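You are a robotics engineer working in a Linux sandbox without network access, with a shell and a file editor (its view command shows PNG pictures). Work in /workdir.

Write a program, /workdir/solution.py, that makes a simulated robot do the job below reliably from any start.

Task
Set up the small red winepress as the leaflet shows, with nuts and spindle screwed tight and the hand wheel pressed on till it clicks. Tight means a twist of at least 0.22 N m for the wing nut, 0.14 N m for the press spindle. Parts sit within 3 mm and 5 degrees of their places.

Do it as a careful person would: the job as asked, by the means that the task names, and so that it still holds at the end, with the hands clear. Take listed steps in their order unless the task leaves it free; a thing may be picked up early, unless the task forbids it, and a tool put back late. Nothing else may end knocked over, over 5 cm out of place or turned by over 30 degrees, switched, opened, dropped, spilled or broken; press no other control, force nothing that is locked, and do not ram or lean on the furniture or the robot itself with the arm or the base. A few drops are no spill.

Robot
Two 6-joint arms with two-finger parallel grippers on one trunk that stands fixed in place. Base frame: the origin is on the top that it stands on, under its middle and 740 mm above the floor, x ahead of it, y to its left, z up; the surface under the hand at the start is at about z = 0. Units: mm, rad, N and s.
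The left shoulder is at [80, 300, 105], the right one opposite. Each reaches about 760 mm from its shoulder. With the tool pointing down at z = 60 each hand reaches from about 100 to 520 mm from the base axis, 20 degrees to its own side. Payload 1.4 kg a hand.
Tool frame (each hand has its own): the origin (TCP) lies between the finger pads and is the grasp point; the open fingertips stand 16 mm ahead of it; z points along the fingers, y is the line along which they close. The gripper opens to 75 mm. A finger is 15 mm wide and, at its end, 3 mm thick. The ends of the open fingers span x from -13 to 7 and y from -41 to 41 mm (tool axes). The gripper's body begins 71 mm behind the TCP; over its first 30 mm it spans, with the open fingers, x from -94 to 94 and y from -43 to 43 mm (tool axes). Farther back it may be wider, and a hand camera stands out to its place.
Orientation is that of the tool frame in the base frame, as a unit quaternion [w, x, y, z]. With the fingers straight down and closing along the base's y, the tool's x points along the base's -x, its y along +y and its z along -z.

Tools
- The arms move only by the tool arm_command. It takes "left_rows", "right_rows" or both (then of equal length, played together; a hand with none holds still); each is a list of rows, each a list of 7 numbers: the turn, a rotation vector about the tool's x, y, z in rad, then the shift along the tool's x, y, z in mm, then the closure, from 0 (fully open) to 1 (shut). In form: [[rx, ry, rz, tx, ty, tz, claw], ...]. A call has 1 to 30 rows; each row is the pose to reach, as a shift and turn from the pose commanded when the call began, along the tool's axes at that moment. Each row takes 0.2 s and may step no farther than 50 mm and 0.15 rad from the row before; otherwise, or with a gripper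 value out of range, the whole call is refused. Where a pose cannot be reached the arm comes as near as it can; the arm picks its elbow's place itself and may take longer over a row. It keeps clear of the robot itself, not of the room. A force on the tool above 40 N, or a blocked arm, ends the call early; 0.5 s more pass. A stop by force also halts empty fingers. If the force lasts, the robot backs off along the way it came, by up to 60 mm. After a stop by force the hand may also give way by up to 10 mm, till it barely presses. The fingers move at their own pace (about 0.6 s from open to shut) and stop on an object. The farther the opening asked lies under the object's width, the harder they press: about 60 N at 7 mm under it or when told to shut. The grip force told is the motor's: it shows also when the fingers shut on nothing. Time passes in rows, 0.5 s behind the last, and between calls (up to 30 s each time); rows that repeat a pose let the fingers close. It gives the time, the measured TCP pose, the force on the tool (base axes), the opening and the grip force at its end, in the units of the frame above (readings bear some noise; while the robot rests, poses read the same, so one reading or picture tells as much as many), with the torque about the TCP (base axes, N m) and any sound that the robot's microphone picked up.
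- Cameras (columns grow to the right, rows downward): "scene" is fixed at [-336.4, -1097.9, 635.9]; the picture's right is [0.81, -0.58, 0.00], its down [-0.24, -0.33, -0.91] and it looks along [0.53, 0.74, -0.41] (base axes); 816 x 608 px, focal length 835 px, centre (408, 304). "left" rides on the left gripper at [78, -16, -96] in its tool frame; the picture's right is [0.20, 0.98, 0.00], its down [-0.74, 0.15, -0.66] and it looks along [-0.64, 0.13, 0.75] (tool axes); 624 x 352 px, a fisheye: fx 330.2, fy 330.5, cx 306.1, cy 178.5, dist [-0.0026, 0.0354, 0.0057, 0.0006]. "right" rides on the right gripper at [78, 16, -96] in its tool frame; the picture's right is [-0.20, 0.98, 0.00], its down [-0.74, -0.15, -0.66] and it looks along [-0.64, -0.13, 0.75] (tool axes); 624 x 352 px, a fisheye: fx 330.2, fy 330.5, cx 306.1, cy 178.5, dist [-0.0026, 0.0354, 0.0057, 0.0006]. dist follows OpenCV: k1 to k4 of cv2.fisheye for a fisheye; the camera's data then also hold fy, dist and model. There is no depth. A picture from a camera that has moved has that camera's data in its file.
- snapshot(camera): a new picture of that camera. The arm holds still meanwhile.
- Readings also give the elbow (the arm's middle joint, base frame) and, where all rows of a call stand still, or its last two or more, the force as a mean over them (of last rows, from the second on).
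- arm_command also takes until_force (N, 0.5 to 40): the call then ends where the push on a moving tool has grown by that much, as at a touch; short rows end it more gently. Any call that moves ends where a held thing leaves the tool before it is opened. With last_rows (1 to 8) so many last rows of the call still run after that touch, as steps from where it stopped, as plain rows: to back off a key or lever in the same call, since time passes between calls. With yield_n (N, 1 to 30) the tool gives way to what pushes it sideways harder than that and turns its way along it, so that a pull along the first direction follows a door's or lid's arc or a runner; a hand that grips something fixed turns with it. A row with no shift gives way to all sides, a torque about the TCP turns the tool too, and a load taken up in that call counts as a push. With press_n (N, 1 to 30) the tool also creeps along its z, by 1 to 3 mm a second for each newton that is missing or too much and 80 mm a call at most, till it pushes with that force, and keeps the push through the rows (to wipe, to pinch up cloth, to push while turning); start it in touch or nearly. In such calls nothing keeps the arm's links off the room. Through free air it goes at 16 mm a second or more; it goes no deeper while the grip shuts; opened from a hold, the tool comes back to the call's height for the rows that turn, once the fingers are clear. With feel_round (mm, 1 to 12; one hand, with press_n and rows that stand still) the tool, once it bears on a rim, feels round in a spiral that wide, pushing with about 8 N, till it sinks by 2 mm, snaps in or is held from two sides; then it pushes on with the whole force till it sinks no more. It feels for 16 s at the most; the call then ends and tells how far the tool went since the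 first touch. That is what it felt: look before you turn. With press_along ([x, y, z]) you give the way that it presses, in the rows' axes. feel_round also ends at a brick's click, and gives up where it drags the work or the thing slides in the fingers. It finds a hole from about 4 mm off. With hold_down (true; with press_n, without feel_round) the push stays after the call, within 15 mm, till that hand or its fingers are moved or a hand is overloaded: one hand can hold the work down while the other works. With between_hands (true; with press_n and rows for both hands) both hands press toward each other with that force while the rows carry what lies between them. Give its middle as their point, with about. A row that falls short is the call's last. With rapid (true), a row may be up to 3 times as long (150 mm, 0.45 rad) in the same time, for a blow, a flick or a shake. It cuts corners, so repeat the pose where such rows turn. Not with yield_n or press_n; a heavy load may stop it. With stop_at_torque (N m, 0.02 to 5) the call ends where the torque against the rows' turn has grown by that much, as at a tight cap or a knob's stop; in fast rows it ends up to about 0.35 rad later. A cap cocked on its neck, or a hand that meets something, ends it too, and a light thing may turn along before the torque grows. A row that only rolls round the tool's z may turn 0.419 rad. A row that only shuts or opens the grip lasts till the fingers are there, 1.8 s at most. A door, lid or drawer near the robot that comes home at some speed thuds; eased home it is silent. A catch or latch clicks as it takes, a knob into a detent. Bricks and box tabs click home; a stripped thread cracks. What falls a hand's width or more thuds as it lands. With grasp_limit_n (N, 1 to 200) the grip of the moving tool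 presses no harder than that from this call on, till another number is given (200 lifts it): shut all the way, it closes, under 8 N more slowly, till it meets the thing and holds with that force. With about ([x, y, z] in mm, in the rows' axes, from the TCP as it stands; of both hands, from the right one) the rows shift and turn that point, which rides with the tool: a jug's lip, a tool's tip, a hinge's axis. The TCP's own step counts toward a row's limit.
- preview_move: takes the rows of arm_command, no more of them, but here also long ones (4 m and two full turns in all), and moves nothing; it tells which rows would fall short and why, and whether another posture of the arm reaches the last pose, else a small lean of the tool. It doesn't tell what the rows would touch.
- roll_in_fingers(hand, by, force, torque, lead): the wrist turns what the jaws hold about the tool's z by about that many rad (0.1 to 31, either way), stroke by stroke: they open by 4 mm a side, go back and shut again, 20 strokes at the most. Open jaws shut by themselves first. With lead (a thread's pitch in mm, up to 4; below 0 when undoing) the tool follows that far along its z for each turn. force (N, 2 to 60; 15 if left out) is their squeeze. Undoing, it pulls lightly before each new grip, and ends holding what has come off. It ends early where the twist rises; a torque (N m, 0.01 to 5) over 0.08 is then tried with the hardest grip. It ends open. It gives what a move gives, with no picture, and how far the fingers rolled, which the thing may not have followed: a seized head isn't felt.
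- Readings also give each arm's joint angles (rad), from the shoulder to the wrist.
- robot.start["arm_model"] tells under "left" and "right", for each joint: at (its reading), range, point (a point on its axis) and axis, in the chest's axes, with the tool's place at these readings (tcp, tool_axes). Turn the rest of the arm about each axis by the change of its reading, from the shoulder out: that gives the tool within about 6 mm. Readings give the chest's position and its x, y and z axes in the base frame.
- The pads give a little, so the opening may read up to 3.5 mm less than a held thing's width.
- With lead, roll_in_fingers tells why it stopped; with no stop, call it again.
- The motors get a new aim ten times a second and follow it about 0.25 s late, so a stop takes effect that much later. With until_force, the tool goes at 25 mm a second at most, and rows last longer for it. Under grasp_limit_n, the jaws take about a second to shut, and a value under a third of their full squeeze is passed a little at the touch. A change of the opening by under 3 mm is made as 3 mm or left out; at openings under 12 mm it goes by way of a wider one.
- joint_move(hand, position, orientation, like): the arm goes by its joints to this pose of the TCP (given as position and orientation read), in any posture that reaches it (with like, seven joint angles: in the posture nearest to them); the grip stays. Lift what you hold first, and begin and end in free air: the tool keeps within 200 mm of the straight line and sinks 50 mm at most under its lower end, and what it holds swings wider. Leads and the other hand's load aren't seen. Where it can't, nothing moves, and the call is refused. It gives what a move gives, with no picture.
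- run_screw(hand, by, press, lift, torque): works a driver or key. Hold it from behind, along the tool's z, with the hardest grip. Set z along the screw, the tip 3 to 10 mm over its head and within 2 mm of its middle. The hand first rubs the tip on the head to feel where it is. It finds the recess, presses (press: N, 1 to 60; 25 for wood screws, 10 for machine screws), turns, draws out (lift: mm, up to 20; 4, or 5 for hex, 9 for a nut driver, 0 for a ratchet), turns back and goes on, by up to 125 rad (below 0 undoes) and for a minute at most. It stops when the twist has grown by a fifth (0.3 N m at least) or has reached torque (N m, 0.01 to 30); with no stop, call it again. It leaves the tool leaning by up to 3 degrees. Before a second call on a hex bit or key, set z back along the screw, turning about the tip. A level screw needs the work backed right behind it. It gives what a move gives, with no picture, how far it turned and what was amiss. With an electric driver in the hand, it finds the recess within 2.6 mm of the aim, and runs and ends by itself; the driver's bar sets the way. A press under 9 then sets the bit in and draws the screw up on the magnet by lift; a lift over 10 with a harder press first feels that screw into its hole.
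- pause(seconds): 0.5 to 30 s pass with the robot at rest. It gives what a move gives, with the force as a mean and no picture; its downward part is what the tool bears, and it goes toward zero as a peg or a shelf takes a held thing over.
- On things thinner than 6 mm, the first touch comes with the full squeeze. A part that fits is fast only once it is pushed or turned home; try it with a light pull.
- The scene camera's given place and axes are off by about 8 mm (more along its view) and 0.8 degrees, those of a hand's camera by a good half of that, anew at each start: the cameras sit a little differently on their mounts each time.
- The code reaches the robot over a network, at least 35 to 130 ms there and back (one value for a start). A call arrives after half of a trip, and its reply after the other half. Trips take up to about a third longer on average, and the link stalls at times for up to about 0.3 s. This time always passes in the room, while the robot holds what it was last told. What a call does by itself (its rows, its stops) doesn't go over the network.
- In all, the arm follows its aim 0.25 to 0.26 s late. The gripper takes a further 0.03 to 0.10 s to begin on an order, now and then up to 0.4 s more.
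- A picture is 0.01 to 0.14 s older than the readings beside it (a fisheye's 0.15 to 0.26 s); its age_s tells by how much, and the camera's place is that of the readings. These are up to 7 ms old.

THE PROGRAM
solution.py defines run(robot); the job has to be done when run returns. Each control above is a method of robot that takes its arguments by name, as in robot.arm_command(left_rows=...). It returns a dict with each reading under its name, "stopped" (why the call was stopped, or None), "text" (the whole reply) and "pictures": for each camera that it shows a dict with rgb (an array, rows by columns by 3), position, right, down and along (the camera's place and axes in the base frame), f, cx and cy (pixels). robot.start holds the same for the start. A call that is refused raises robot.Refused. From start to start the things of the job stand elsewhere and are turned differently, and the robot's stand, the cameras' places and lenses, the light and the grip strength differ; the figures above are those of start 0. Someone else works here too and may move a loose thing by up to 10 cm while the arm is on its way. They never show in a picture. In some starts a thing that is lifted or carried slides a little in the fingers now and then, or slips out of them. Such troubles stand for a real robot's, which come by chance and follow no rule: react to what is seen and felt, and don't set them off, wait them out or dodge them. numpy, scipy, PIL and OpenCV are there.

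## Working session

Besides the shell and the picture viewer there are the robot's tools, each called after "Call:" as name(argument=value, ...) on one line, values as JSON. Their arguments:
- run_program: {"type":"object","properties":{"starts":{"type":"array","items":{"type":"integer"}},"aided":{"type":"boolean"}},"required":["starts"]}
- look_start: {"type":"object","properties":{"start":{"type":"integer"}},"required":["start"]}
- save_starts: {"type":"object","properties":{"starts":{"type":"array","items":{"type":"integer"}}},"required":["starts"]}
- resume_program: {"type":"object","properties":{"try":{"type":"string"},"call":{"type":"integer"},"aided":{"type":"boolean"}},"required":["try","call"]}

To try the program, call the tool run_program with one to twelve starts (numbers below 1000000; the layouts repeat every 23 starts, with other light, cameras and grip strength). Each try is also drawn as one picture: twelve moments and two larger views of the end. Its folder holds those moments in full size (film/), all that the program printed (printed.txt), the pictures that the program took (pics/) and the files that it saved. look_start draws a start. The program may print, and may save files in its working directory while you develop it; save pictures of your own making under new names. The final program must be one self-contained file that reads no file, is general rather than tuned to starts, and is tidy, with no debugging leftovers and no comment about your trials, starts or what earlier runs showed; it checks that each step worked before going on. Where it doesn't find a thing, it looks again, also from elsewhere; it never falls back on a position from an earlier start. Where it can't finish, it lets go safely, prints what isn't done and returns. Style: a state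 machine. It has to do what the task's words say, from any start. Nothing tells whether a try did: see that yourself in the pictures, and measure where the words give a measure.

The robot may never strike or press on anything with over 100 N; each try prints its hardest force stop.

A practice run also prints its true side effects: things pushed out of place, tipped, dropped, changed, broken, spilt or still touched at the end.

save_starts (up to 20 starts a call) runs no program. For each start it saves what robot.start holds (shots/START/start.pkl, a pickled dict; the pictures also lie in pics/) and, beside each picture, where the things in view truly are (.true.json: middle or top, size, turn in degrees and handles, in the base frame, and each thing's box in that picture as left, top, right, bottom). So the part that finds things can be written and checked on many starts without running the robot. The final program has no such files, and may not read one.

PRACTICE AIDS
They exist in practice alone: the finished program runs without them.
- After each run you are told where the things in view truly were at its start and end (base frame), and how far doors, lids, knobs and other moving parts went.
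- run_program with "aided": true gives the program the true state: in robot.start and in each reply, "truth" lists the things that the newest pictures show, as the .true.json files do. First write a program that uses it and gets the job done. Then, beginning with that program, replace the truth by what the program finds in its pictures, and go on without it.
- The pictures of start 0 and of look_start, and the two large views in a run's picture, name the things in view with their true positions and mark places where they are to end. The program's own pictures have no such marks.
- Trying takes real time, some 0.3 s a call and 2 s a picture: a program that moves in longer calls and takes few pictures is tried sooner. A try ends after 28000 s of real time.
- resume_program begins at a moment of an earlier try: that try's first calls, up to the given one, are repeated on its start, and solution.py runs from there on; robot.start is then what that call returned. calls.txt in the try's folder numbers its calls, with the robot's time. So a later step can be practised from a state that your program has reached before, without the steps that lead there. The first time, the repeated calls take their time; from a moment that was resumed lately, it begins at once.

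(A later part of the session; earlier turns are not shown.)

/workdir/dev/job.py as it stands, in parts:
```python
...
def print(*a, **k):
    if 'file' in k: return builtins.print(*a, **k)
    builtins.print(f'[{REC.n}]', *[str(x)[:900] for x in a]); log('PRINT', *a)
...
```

Call:
run_program(starts=[150,151,152,153,154,155,156,157,158,159], aided=false)

```text
start 150: the program ran to its end; ended at 2587 s after 1036 calls; force stops 0; side effects: none; picture: runs/028_start150/film.png
truly, at the start (base frame, mm): juice beaker middle [276.0, -358.0, 20.0], turned 33.0 degrees; stave ring middle [477.0, 191.0, 11.0], turned -84.0 degrees; oak stave middle [287.0, 279.0, 51.0], turned -82.0 degrees; oak stave middle [294.0, 237.0, 51.0], turned -82.0 degrees; oak stave middle [300.0, 194.0, 51.0], turned -82.0 degrees; oak stave middle [306.0, 152.0, 51.0], turned -82.0 degrees; oak stave middle [345.0, 288.0, 51.0], turned -82.0 degrees; oak stave middle [351.0, 245.0, 51.0], turned -82.0 degrees; oak stave middle [357.0, 203.0, 51.0], turned -82.0 degrees; oak stave middle [363.0, 160.0, 51.0], turned -82.0 degrees; basket hoop middle [505.0, 346.0, 9.0], turned -84.0 degrees; pomace parcel middle [229.0, -457.0, 18.0], turned 131.0 degrees; oak plunger middle [388.0, -310.0, 33.0], turned -90.0 degrees; press yoke middle [396.0, 74.0, 7.0], turned 11.0 degrees; wing nut middle [484.0, -377.0, 9.0], turned -68.0 degrees; wing nut middle [540.0, -404.0, 9.0], turned 14.0 degrees
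truly, at the end (base frame, mm): juice beaker middle [265.0, -196.0, 27.0], turned 119.0 degrees; stave ring middle [357.0, -110.0, 67.0], turned 132.0 degrees; oak stave middle [325.0, -75.0, 101.0], turned -48.0 degrees; oak stave middle [359.0, -62.0, 101.0], turned -93.0 degrees; oak stave middle [354.0, -157.0, 101.0], turned -93.0 degrees; oak stave middle [404.0, -112.0, 101.0], turned -3.0 degrees; oak stave middle [309.0, -107.0, 101.0], turned 177.0 degrees; oak stave middle [391.0, -78.0, 101.0], turned -138.0 degrees; oak stave middle [321.0, -142.0, 101.0], turned -138.0 degrees; oak stave middle [388.0, -145.0, 101.0], turned -47.0 degrees; basket hoop middle [357.0, -110.0, 141.0], turned -138.0 degrees; pomace parcel middle [356.0, -110.0, 79.0], turned -110.0 degrees; oak plunger middle [357.0, -111.0, 130.0], turned -69.0 degrees; press yoke middle [357.0, -110.0, 173.0], turned -92.0 degrees; wing nut middle [354.0, -200.0, 191.0], turned 40.0 degrees; wing nut middle [359.0, -20.0, 191.0], turned 100.0 degrees
The winepress is set up.

start 151: the simulator could not run this start; take another

start 152: the program ran to its end; ended at 2540 s after 1041 calls; force stops 0; side effects: none; picture: runs/028_start152/film.png
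truly, at the start (base frame, mm): juice beaker middle [491.0, 193.0, 20.0], turned -49.0 degrees; stave ring middle [528.0, 546.0, 11.0], turned -177.0 degrees; oak stave middle [249.0, 629.0, 51.0], turned -110.0 degrees; oak stave middle [234.0, 589.0, 51.0], turned -110.0 degrees; oak stave middle [219.0, 549.0, 51.0], turned -110.0 degrees; oak stave middle [204.0, 508.0, 51.0], turned -110.0 degrees; oak stave middle [304.0, 609.0, 51.0], turned -110.0 degrees; oak stave middle [289.0, 569.0, 51.0], turned -110.0 degrees; oak stave middle [274.0, 528.0, 51.0], turned -110.0 degrees; oak stave middle [259.0, 488.0, 51.0], turned -110.0 degrees; basket hoop middle [523.0, 718.0, 9.0], turned -151.0 degrees; pomace parcel middle [482.0, -104.0, 18.0], turned 21.0 degrees; oak plunger middle [119.0, 64.0, 33.0], turned -95.0 degrees; press yoke middle [475.0, 352.0, 7.0], turned -95.0 degrees; wing nut middle [667.0, -35.0, 9.0], turned 78.0 degrees; wing nut middle [602.0, -63.0, 9.0], turned -161.0 degrees
truly, at the end (base frame, mm): juice beaker middle [264.0, 152.0, 27.0], turned -141.0 degrees; stave ring middle [353.0, 240.0, 67.0], turned 45.0 degrees; oak stave middle [353.0, 193.0, 101.0], turned -90.0 degrees; oak stave middle [320.0, 207.0, 101.0], turned -135.0 degrees; oak stave middle [401.0, 240.0, 101.0], turned 180.0 degrees; oak stave middle [353.0, 287.0, 101.0], turned -90.0 degrees; oak stave middle [320.0, 273.0, 101.0], turned -45.0 degrees; oak stave middle [306.0, 240.0, 101.0], turned 180.0 degrees; oak stave middle [386.0, 207.0, 101.0], turned -45.0 degrees; basket hoop middle [353.0, 239.0, 141.0], turned -180.0 degrees; pomace parcel middle [354.0, 241.0, 79.0], turned 50.0 degrees; oak plunger middle [354.0, 241.0, 130.0], turned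 -38.0 degrees; press yoke middle [353.0, 241.0, 173.0], turned 90.0 degrees; wing nut middle [353.0, 330.0, 191.0], turned 118.0 degrees; wing nut middle [354.0, 150.0, 191.0], turned 149.0 degrees; hand wheel middle [353.0, 241.0, 237.0], turned 5.0 degrees
INSERT: the right arm stopped short: stopped in row 12 (right hand): the held thing left the tool; the commanded pose is now the measured one
The winepress is set up.

start 153: the program ran to its end; ended at 2377 s after 958 calls; force stops 0; side effects: none; picture: runs/028_start153/film.png
truly, at the start (base frame, mm): juice beaker middle [133.0, 114.0, 20.0], turned 43.0 degrees; stave ring middle [493.0, 540.0, 11.0], turned -111.0 degrees; oak stave middle [295.0, 633.0, 51.0], turned -89.0 degrees; oak stave middle [295.0, 590.0, 51.0], turned -89.0 degrees; oak stave middle [295.0, 547.0, 51.0], turned -89.0 degrees; oak stave middle [296.0, 504.0, 51.0], turned -89.0 degrees; oak stave middle [353.0, 634.0, 51.0], turned -89.0 degrees; oak stave middle [353.0, 591.0, 51.0], turned -89.0 degrees; oak stave middle [354.0, 544.0, 51.0], turned -89.0 degrees; oak stave middle [354.0, 505.0, 51.0], turned -89.0 degrees; basket hoop middle [513.0, 734.0, 9.0], turned -39.0 degrees; pomace parcel middle [172.0, -35.0, 18.0], turned 89.0 degrees; oak plunger middle [294.0, -77.0, 33.0], turned -172.0 degrees; press yoke middle [170.0, 525.0, 7.0], turned 130.0 degrees; wing nut middle [471.0, 138.0, 9.0], turned 138.0 degrees; wing nut middle [285.0, 18.0, 9.0], turned 167.0 degrees
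truly, at the end (base frame, mm): juice beaker middle [263.0, 149.0, 27.0], turned -42.0 degrees; stave ring middle [353.0, 240.0, 67.0], turned 135.0 degrees; oak stave middle [353.0, 287.0, 101.0], turned -90.0 degrees; oak stave middle [320.0, 274.0, 101.0], turned -45.0 degrees; oak stave middle [400.0, 240.0, 101.0], turned 180.0 degrees; oak stave middle [386.0, 207.0, 101.0], turned -45.0 degrees; oak stave middle [353.0, 193.0, 101.0], turned -90.0 degrees; oak stave middle [319.0, 207.0, 101.0], turned -135.0 degrees; oak stave middle [306.0, 240.0, 101.0], turned 180.0 degrees; basket hoop middle [351.0, 241.0, 141.0], turned -135.0 degrees; pomace parcel middle [353.0, 239.0, 79.0], turned 142.0 degrees; oak plunger middle [352.0, 240.0, 130.0], turned -113.0 degrees; press yoke middle [354.0, 239.0, 173.0], turned -90.0 degrees; wing nut middle [353.0, 330.0, 191.0], turned 67.0 degrees; wing nut middle [353.0, 150.0, 191.0], turned 134.0 degrees; press spindle middle [354.0, 239.0, 203.0], turned 77.0 degrees
The winepress is set up.

start 154: the program ran to its end; ended at 2468 s after 991 calls; force stops 0; side effects: none; picture: runs/028_start154/film.png
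truly, at the start (base frame, mm): juice beaker middle [329.0, -485.0, 20.0], turned -87.0 degrees; stave ring middle [541.0, 201.0, 11.0], turned 173.0 degrees; oak stave middle [200.0, 285.0, 51.0], turned -65.0 degrees; oak stave middle [218.0, 246.0, 51.0], turned -65.0 degrees; oak stave middle [236.0, 207.0, 51.0], turned -65.0 degrees; oak stave middle [254.0, 168.0, 51.0], turned -65.0 degrees; oak stave middle [253.0, 309.0, 51.0], turned -65.0 degrees; oak stave middle [271.0, 270.0, 51.0], turned -65.0 degrees; oak stave middle [289.0, 231.0, 51.0], turned -65.0 degrees; oak stave middle [307.0, 192.0, 51.0], turned -65.0 degrees; basket hoop middle [429.0, 361.0, 9.0], turned -68.0 degrees; pomace parcel middle [223.0, -400.0, 18.0], turned -9.0 degrees; oak plunger middle [229.0, -307.0, 33.0], turned -172.0 degrees; press yoke middle [217.0, 85.0, 7.0], turned 6.0 degrees; wing nut middle [425.0, -209.0, 9.0], turned 65.0 degrees; wing nut middle [438.0, -492.0, 9.0], turned -27.0 degrees
truly, at the end (base frame, mm): juice beaker middle [214.0, -199.0, 27.0], turned 61.0 degrees; stave ring middle [302.0, -110.0, 67.0], turned 134.0 degrees; oak stave middle [303.0, -63.0, 101.0], turned -91.0 degrees; oak stave middle [270.0, -76.0, 101.0], turned -46.0 degrees; oak stave middle [335.0, -144.0, 101.0], turned -46.0 degrees; oak stave middle [350.0, -111.0, 101.0], turned -1.0 degrees; oak stave middle [255.0, -109.0, 101.0], turned 179.0 degrees; oak stave middle [269.0, -143.0, 101.0], turned -136.0 degrees; oak stave middle [302.0, -157.0, 101.0], turned -91.0 degrees; oak stave middle [336.0, -77.0, 101.0], turned -136.0 degrees; basket hoop middle [303.0, -111.0, 141.0], turned -136.0 degrees; pomace parcel middle [303.0, -109.0, 79.0], turned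 97.0 degrees; oak plunger middle [303.0, -111.0, 130.0], turned -83.0 degrees; press yoke middle [303.0, -111.0, 173.0], turned 90.0 degrees; wing nut middle [303.0, -20.0, 191.0], turned 112.0 degrees; wing nut middle [303.0, -200.0, 191.0], turned 79.0 degrees
The winepress is set up.

start 155: the program ran to its end; ended at 2463 s after 984 calls; force stops 0; side effects: none; picture: runs/028_start155/film.png
truly, at the start (base frame, mm): juice beaker middle [158.0, -212.0, 20.0], turned 173.0 degrees; stave ring middle [451.0, 184.0, 11.0], turned -66.0 degrees; oak stave middle [170.0, 267.0, 51.0], turned -55.0 degrees; oak stave middle [195.0, 231.0, 51.0], turned -55.0 degrees; oak stave middle [219.0, 196.0, 51.0], turned -55.0 degrees; oak stave middle [244.0, 161.0, 51.0], turned -55.0 degrees; oak stave middle [218.0, 300.0, 51.0], turned -55.0 degrees; oak stave middle [243.0, 264.0, 51.0], turned -55.0 degrees; oak stave middle [267.0, 229.0, 51.0], turned -55.0 degrees; oak stave middle [292.0, 194.0, 51.0], turned -55.0 degrees; basket hoop middle [501.0, 359.0, 9.0], turned -152.0 degrees; pomace parcel middle [232.0, -397.0, 18.0], turned 19.0 degrees; oak plunger middle [518.0, -508.0, 33.0], turned 80.0 degrees; press yoke middle [217.0, 58.0, 7.0], turned 3.0 degrees; wing nut middle [491.0, -126.0, 9.0], turned 159.0 degrees; wing nut middle [459.0, -375.0, 9.0], turned 60.0 degrees
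truly, at the end (base frame, mm): juice beaker middle [262.0, -200.0, 27.0], turned 75.0 degrees; stave ring middle [352.0, -110.0, 67.0], turned -90.0 degrees; oak stave middle [319.0, -143.0, 101.0], turned -135.0 degrees; oak stave middle [319.0, -77.0, 101.0], turned -45.0 degrees; oak stave middle [399.0, -110.0, 101.0], turned 0.0 degrees; oak stave middle [386.0, -77.0, 101.0], turned -135.0 degrees; oak stave middle [305.0, -110.0, 101.0], turned 180.0 degrees; oak stave middle [353.0, -63.0, 101.0], turned -90.0 degrees; oak stave middle [352.0, -157.0, 101.0], turned -90.0 degrees; oak stave middle [386.0, -143.0, 101.0], turned -45.0 degrees; basket hoop middle [351.0, -109.0, 141.0], turned 135.0 degrees; pomace parcel middle [353.0, -110.0, 79.0], turned 141.0 degrees; oak plunger middle [353.0, -112.0, 130.0], turned 142.0 degrees; press yoke middle [352.0, -110.0, 173.0], turned 90.0 degrees; wing nut middle [353.0, -20.0, 191.0], turned 99.0 degrees; wing nut middle [353.0, -200.0, 191.0], turned 83.0 degrees
The winepress is set up.

start 156: the program ran to its end; ended at 2469 s after 975 calls; force stops 0; side effects: none; picture: runs/028_start156/film.png
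truly, at the start (base frame, mm): juice beaker middle [210.0, -317.0, 20.0], turned 56.0 degrees; stave ring middle [479.0, 197.0, 11.0], turned -88.0 degrees; oak stave middle [167.0, 285.0, 51.0], turned -56.0 degrees; oak stave middle [191.0, 250.0, 51.0], turned -56.0 degrees; oak stave middle [215.0, 214.0, 51.0], turned -56.0 degrees; oak stave middle [239.0, 178.0, 51.0], turned -56.0 degrees; oak stave middle [216.0, 318.0, 51.0], turned -56.0 degrees; oak stave middle [240.0, 282.0, 51.0], turned -56.0 degrees; oak stave middle [263.0, 246.0, 51.0], turned -56.0 degrees; oak stave middle [287.0, 210.0, 51.0], turned -56.0 degrees; basket hoop middle [556.0, 352.0, 9.0], turned -48.0 degrees; pomace parcel middle [546.0, -515.0, 18.0], turned 158.0 degrees; oak plunger middle [220.0, -475.0, 33.0], turned 83.0 degrees; press yoke middle [374.0, 41.0, 7.0], turned 178.0 degrees; wing nut middle [312.0, -278.0, 9.0], turned 116.0 degrees; wing nut middle [491.0, -129.0, 9.0], turned -163.0 degrees
truly, at the end (base frame, mm): juice beaker middle [262.0, -199.0, 27.0], turned 157.0 degrees; stave ring middle [352.0, -110.0, 67.0], turned -135.0 degrees; oak stave middle [319.0, -77.0, 101.0], turned 135.0 degrees; oak stave middle [353.0, -63.0, 101.0], turned -91.0 degrees; oak stave middle [386.0, -144.0, 101.0], turned -45.0 degrees; oak stave middle [386.0, -77.0, 101.0], turned -135.0 degrees; basket hoop middle [353.0, -109.0, 141.0], turned -135.0 degrees; oak plunger middle [351.0, -109.0, 130.0], turned -161.0 degrees; press yoke middle [353.0, -109.0, 173.0], turned 90.0 degrees; wing nut middle [353.0, -20.0, 191.0], turned 46.0 degrees; wing nut middle [353.0, -200.0, 191.0], turned 71.0 degrees; press spindle middle [353.0, -109.0, 203.0], turned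 107.0 degrees; hand wheel middle [353.0, -109.0, 237.0], turned -32.0 degrees; screw holder middle [393.0, -410.0, 17.0], turned -90.0 degrees; stave holder middle [227.0, 247.0, 13.0], turned -56.0 degrees; rubber seal middle [308.0, -570.0, 16.0], turned -90.0 degrees
INSERT: the right arm stopped short: stopped in row 5 (right hand): the held thing left the tool; the commanded pose is now the measured one
The winepress is set up.

start 157: the program ran to its end; ended at 3010 s after 1188 calls; force stops 0; side effects: none; picture: runs/028_start157/film.png
truly, at the start (base frame, mm): juice beaker middle [176.0, -402.0, 20.0], turned 162.0 degrees; stave ring middle [516.0, 152.0, 11.0], turned -84.0 degrees; oak stave middle [289.0, 273.0, 51.0], turned -85.0 degrees; oak stave middle [292.0, 230.0, 51.0], turned -85.0 degrees; oak stave middle [296.0, 187.0, 51.0], turned -85.0 degrees; oak stave middle [299.0, 144.0, 51.0], turned -85.0 degrees; oak stave middle [347.0, 277.0, 51.0], turned -85.0 degrees; oak stave middle [350.0, 234.0, 51.0], turned -85.0 degrees; oak stave middle [353.0, 191.0, 51.0], turned -85.0 degrees; oak stave middle [357.0, 148.0, 51.0], turned -85.0 degrees; basket hoop middle [503.0, 293.0, 9.0], turned -92.0 degrees; pomace parcel middle [491.0, -247.0, 18.0], turned -159.0 degrees; oak plunger middle [363.0, -347.0, 33.0], turned -82.0 degrees; press yoke middle [160.0, 61.0, 7.0], turned 17.0 degrees; wing nut middle [278.0, -394.0, 9.0], turned 165.0 degrees; wing nut middle [253.0, -466.0, 9.0], turned -172.0 degrees
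truly, at the end (base frame, mm): juice beaker middle [264.0, -250.0, 27.0], turned 37.0 degrees; stave ring middle [353.0, -160.0, 67.0], turned 180.0 degrees; oak stave middle [319.0, -127.0, 101.0], turned -45.0 degrees; oak stave middle [352.0, -113.0, 101.0], turned -90.0 degrees; oak stave middle [386.0, -194.0, 101.0], turned -45.0 degrees; oak stave middle [386.0, -127.0, 101.0], turned -135.0 degrees; oak stave middle [319.0, -193.0, 101.0], turned -135.0 degrees; oak stave middle [305.0, -160.0, 101.0], turned 180.0 degrees; oak stave middle [352.0, -207.0, 101.0], turned -90.0 degrees; oak stave middle [400.0, -160.0, 101.0], turned 0.0 degrees; basket hoop middle [353.0, -159.0, 141.0], turned -135.0 degrees; pomace parcel middle [353.0, -161.0, 79.0], turned -155.0 degrees; oak plunger middle [353.0, -160.0, 130.0], turned -59.0 degrees; press yoke middle [352.0, -159.0, 173.0], turned 90.0 degrees; wing nut middle [353.0, -250.0, 191.0], turned 54.0 degrees; wing nut middle [353.0, -70.0, 191.0], turned 102.0 degrees
INSERT: the right arm stopped short: stopped in row 7 (right hand): the held thing left the tool; the commanded pose is now the measured one
INSERT: the stave doesn't go into its seat
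The winepress is set up.

start 158: the program ran to its end; ended at 2546 s after 1022 calls; force stops 0; side effects: none; picture: runs/028_start158/film.png
truly, at the start (base frame, mm): juice beaker middle [219.0, -308.0, 20.0], turned -140.0 degrees; stave ring middle [484.0, 189.0, 11.0], turned -96.0 degrees; oak stave middle [248.0, 269.0, 51.0], turned -79.0 degrees; oak stave middle [256.0, 227.0, 51.0], turned -79.0 degrees; oak stave middle [264.0, 185.0, 51.0], turned -79.0 degrees; oak stave middle [272.0, 142.0, 51.0], turned -79.0 degrees; oak stave middle [305.0, 280.0, 51.0], turned -79.0 degrees; oak stave middle [313.0, 238.0, 51.0], turned -79.0 degrees; oak stave middle [321.0, 196.0, 51.0], turned -79.0 degrees; oak stave middle [329.0, 154.0, 51.0], turned -79.0 degrees; basket hoop middle [454.0, 342.0, 9.0], turned 92.0 degrees; pomace parcel middle [171.0, -418.0, 18.0], turned -51.0 degrees; oak plunger middle [505.0, -477.0, 33.0], turned -44.0 degrees; press yoke middle [291.0, 65.0, 7.0], turned -3.0 degrees; wing nut middle [404.0, -497.0, 9.0], turned -86.0 degrees; wing nut middle [446.0, -38.0, 9.0], turned 56.0 degrees
truly, at the end (base frame, mm): juice beaker middle [213.0, -200.0, 27.0], turned -164.0 degrees; stave ring middle [303.0, -110.0, 67.0], turned -90.0 degrees; oak stave middle [303.0, -63.0, 101.0], turned -91.0 degrees; oak stave middle [255.0, -109.0, 101.0], turned 180.0 degrees; oak stave middle [302.0, -157.0, 101.0], turned -90.0 degrees; oak stave middle [336.0, -77.0, 101.0], turned -136.0 degrees; oak stave middle [269.0, -143.0, 101.0], turned -135.0 degrees; oak stave middle [269.0, -76.0, 101.0], turned -45.0 degrees; basket hoop middle [302.0, -111.0, 141.0], turned 44.0 degrees; oak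 plunger middle [303.0, -108.0, 130.0], turned 28.0 degrees; press yoke middle [303.0, -110.0, 173.0], turned 91.0 degrees; wing nut middle [303.0, -200.0, 191.0], turned 140.0 degrees; wing nut middle [303.0, -20.0, 191.0], turned 29.0 degrees; press spindle middle [303.0, -110.0, 203.0], turned 136.0 degrees; hand wheel middle [303.0, -110.0, 237.0], turned 62.0 degrees; screw holder middle [343.0, -410.0, 17.0], turned -90.0 degrees
GRIP_THREAD: the right arm is held back
The winepress is set up.

start 159: the program ran to its end; ended at 2855 s after 1143 calls; force stops 0; side effects: none; picture: runs/028_start159/film.png
truly, at the start (base frame, mm): juice beaker middle [498.0, -231.0, 20.0], turned 143.0 degrees; stave ring middle [136.0, -51.0, 11.0], turned 178.0 degrees; oak stave middle [255.0, 282.0, 51.0], turned -92.0 degrees; oak stave middle [253.0, 239.0, 51.0], turned -92.0 degrees; oak stave middle [252.0, 197.0, 51.0], turned -92.0 degrees; oak stave middle [250.0, 154.0, 51.0], turned -92.0 degrees; oak stave middle [313.0, 280.0, 51.0], turned -92.0 degrees; oak stave middle [311.0, 237.0, 51.0], turned -92.0 degrees; oak stave middle [310.0, 194.0, 51.0], turned -92.0 degrees; oak stave middle [308.0, 151.0, 51.0], turned -92.0 degrees; basket hoop middle [555.0, 162.0, 9.0], turned -123.0 degrees; pomace parcel middle [174.0, -362.0, 18.0], turned -114.0 degrees; oak plunger middle [369.0, -359.0, 33.0], turned -126.0 degrees; press yoke middle [412.0, 12.0, 7.0], turned -170.0 degrees; wing nut middle [468.0, -562.0, 9.0], turned -7.0 degrees; wing nut middle [209.0, -458.0, 9.0], turned -30.0 degrees
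truly, at the end (base frame, mm): juice beaker middle [263.0, -250.0, 27.0], turned 129.0 degrees; stave ring middle [353.0, -160.0, 67.0], turned 134.0 degrees; oak stave middle [386.0, -194.0, 101.0], turned 134.0 degrees; oak stave middle [319.0, -193.0, 101.0], turned 44.0 degrees; oak stave middle [353.0, -113.0, 101.0], turned -91.0 degrees; oak stave middle [387.0, -127.0, 101.0], turned -136.0 degrees; oak stave middle [306.0, -159.0, 101.0], turned 179.0 degrees; oak stave middle [320.0, -126.0, 101.0], turned -46.0 degrees; oak stave middle [352.0, -208.0, 101.0], turned -91.0 degrees; oak stave middle [400.0, -161.0, 101.0], turned -1.0 degrees; basket hoop middle [354.0, -160.0, 141.0], turned 179.0 degrees; pomace parcel middle [353.0, -160.0, 79.0], turned 103.0 degrees; oak plunger middle [353.0, -160.0, 130.0], turned -81.0 degrees; press yoke middle [353.0, -161.0, 173.0], turned -90.0 degrees; wing nut middle [353.0, -70.0, 191.0], turned 85.0 degrees; wing nut middle [353.0, -250.0, 191.0], turned 68.0 degrees
INSERT: the stave doesn't go into its seat
INSERT: the stave doesn't go into its seat
The winepress is set up.
```

```bash
cd /workdir && cp solution.py /workdir/v/solution_028.py && ls runs/028_start150 runs/028_start150/film && python3 -c "
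from PIL import Image
print(Image.open('runs/028_start150/film.png').size)"; head -5 runs/028_start150/calls.txt | cut -c1-200; tail -3 runs/028_start150/calls.txt | cut -c1-200; cat runs/028_start158/printed.txt
```

```text
runs/028_start150:
calls.txt
film
film.png
pics
printed.txt
solution.py

runs/028_start150/film:
00_0s.png
01_52s.png
02_126s.png
03_246s.png
04_391s.png
05_602s.png
06_881s.png
07_1094s.png
08_1356s.png
09_1762s.png
10_2169s.png
11_2587s.png
(1280, 1000)
1 0.8 s joint_move
2 4.7 s arm_command
3 5.5 s joint_move
4 9.5 s arm_command
5 13.2 s arm_command
1034 2581.2 s arm_command
1035 2581.3 s snapshot
1036 2587.3 s arm_command
GRIP_THREAD: the right arm is held back
The winepress is set up.
```

View /workdir/runs/028_start150/film.png

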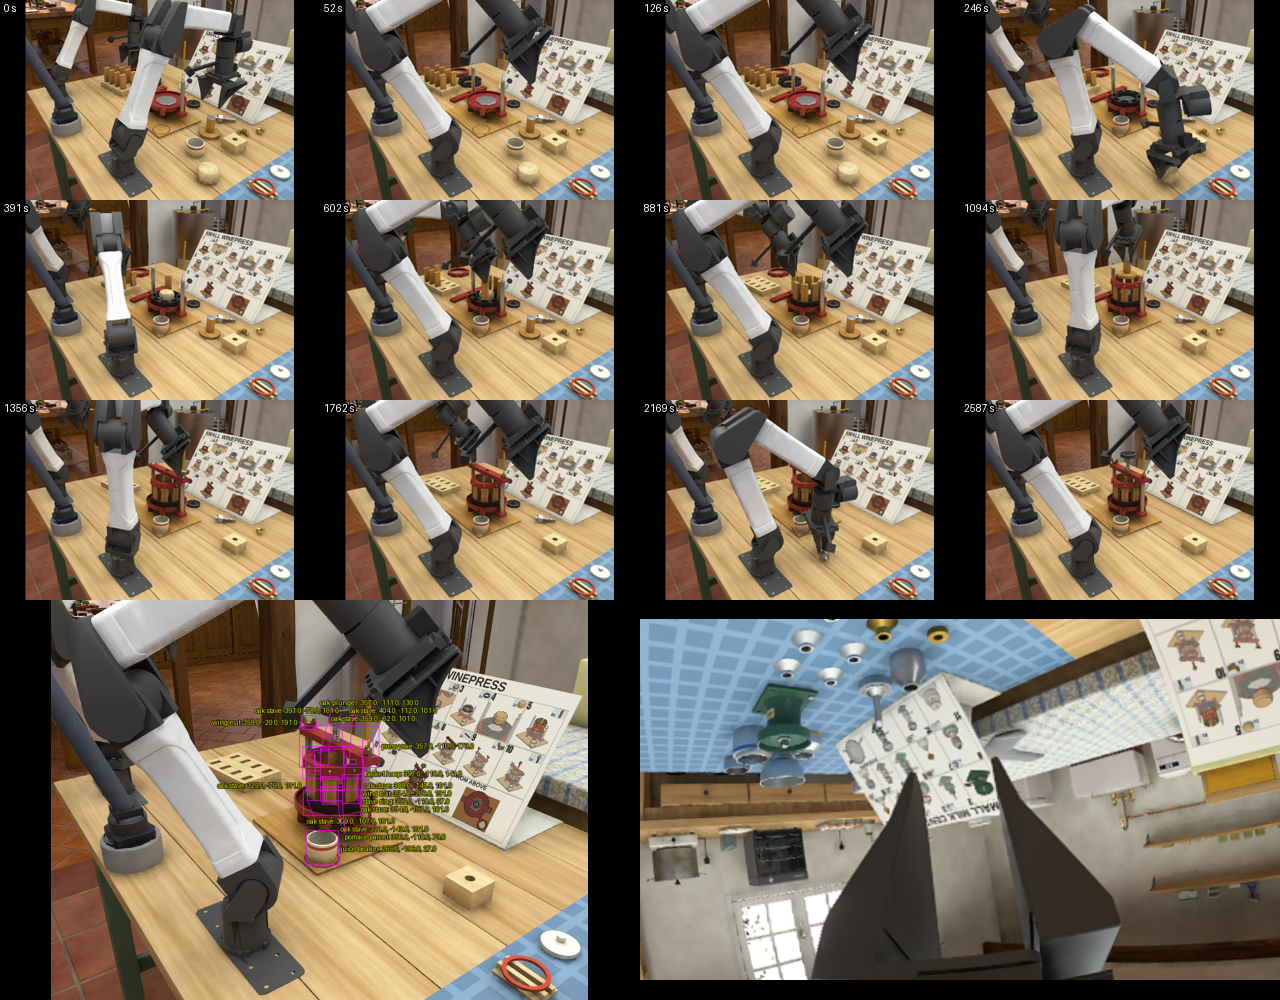

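```bash
cd /workdir && cmp solution.py v/solution_028.py && echo same; ls runs | grep 028; ls runs/028_start154 runs/028_start154/film; ls runs/028_start154/pics | tail -6
```

```text
same
028_start150
028_start152
028_start153
028_start154
028_start155
028_start156
028_start157
028_start158
028_start159
runs/028_start154:
calls.txt
film
film.png
pics
printed.txt
solution.py

runs/028_start154/film:
00_0s.png
01_54s.png
02_130s.png
03_217s.png
04_366s.png
05_582s.png
06_903s.png
07_1114s.png
08_1373s.png
09_1691s.png
10_2084s.png
11_2468s.png
949_right.json
949_right.png
968_right.json
968_right.png
988_right.json
988_right.png
```

```bash
cd /workdir && cat > dev/ends.py <<'E'
import sys,glob
from PIL import Image, ImageDraw
batch=sys.argv[1]
ds=sorted(glob.glob(f'runs/{batch}_start*'))
if len(sys.argv)>2: ds=[d for d in ds if d.split('start')[-1] in sys.argv[2:]]
ims=[]
for d in ds:
    im=Image.open(sorted(glob.glob(d+'/film/*.png'))[-1]).convert('RGB')
    ims.append((d,im))
print(ims[0][1].size, Image.open(ds[0]+'/film.png').size)
E
python3 dev/ends.py 028
```

```text
(640, 400) (1280, 1000)
```

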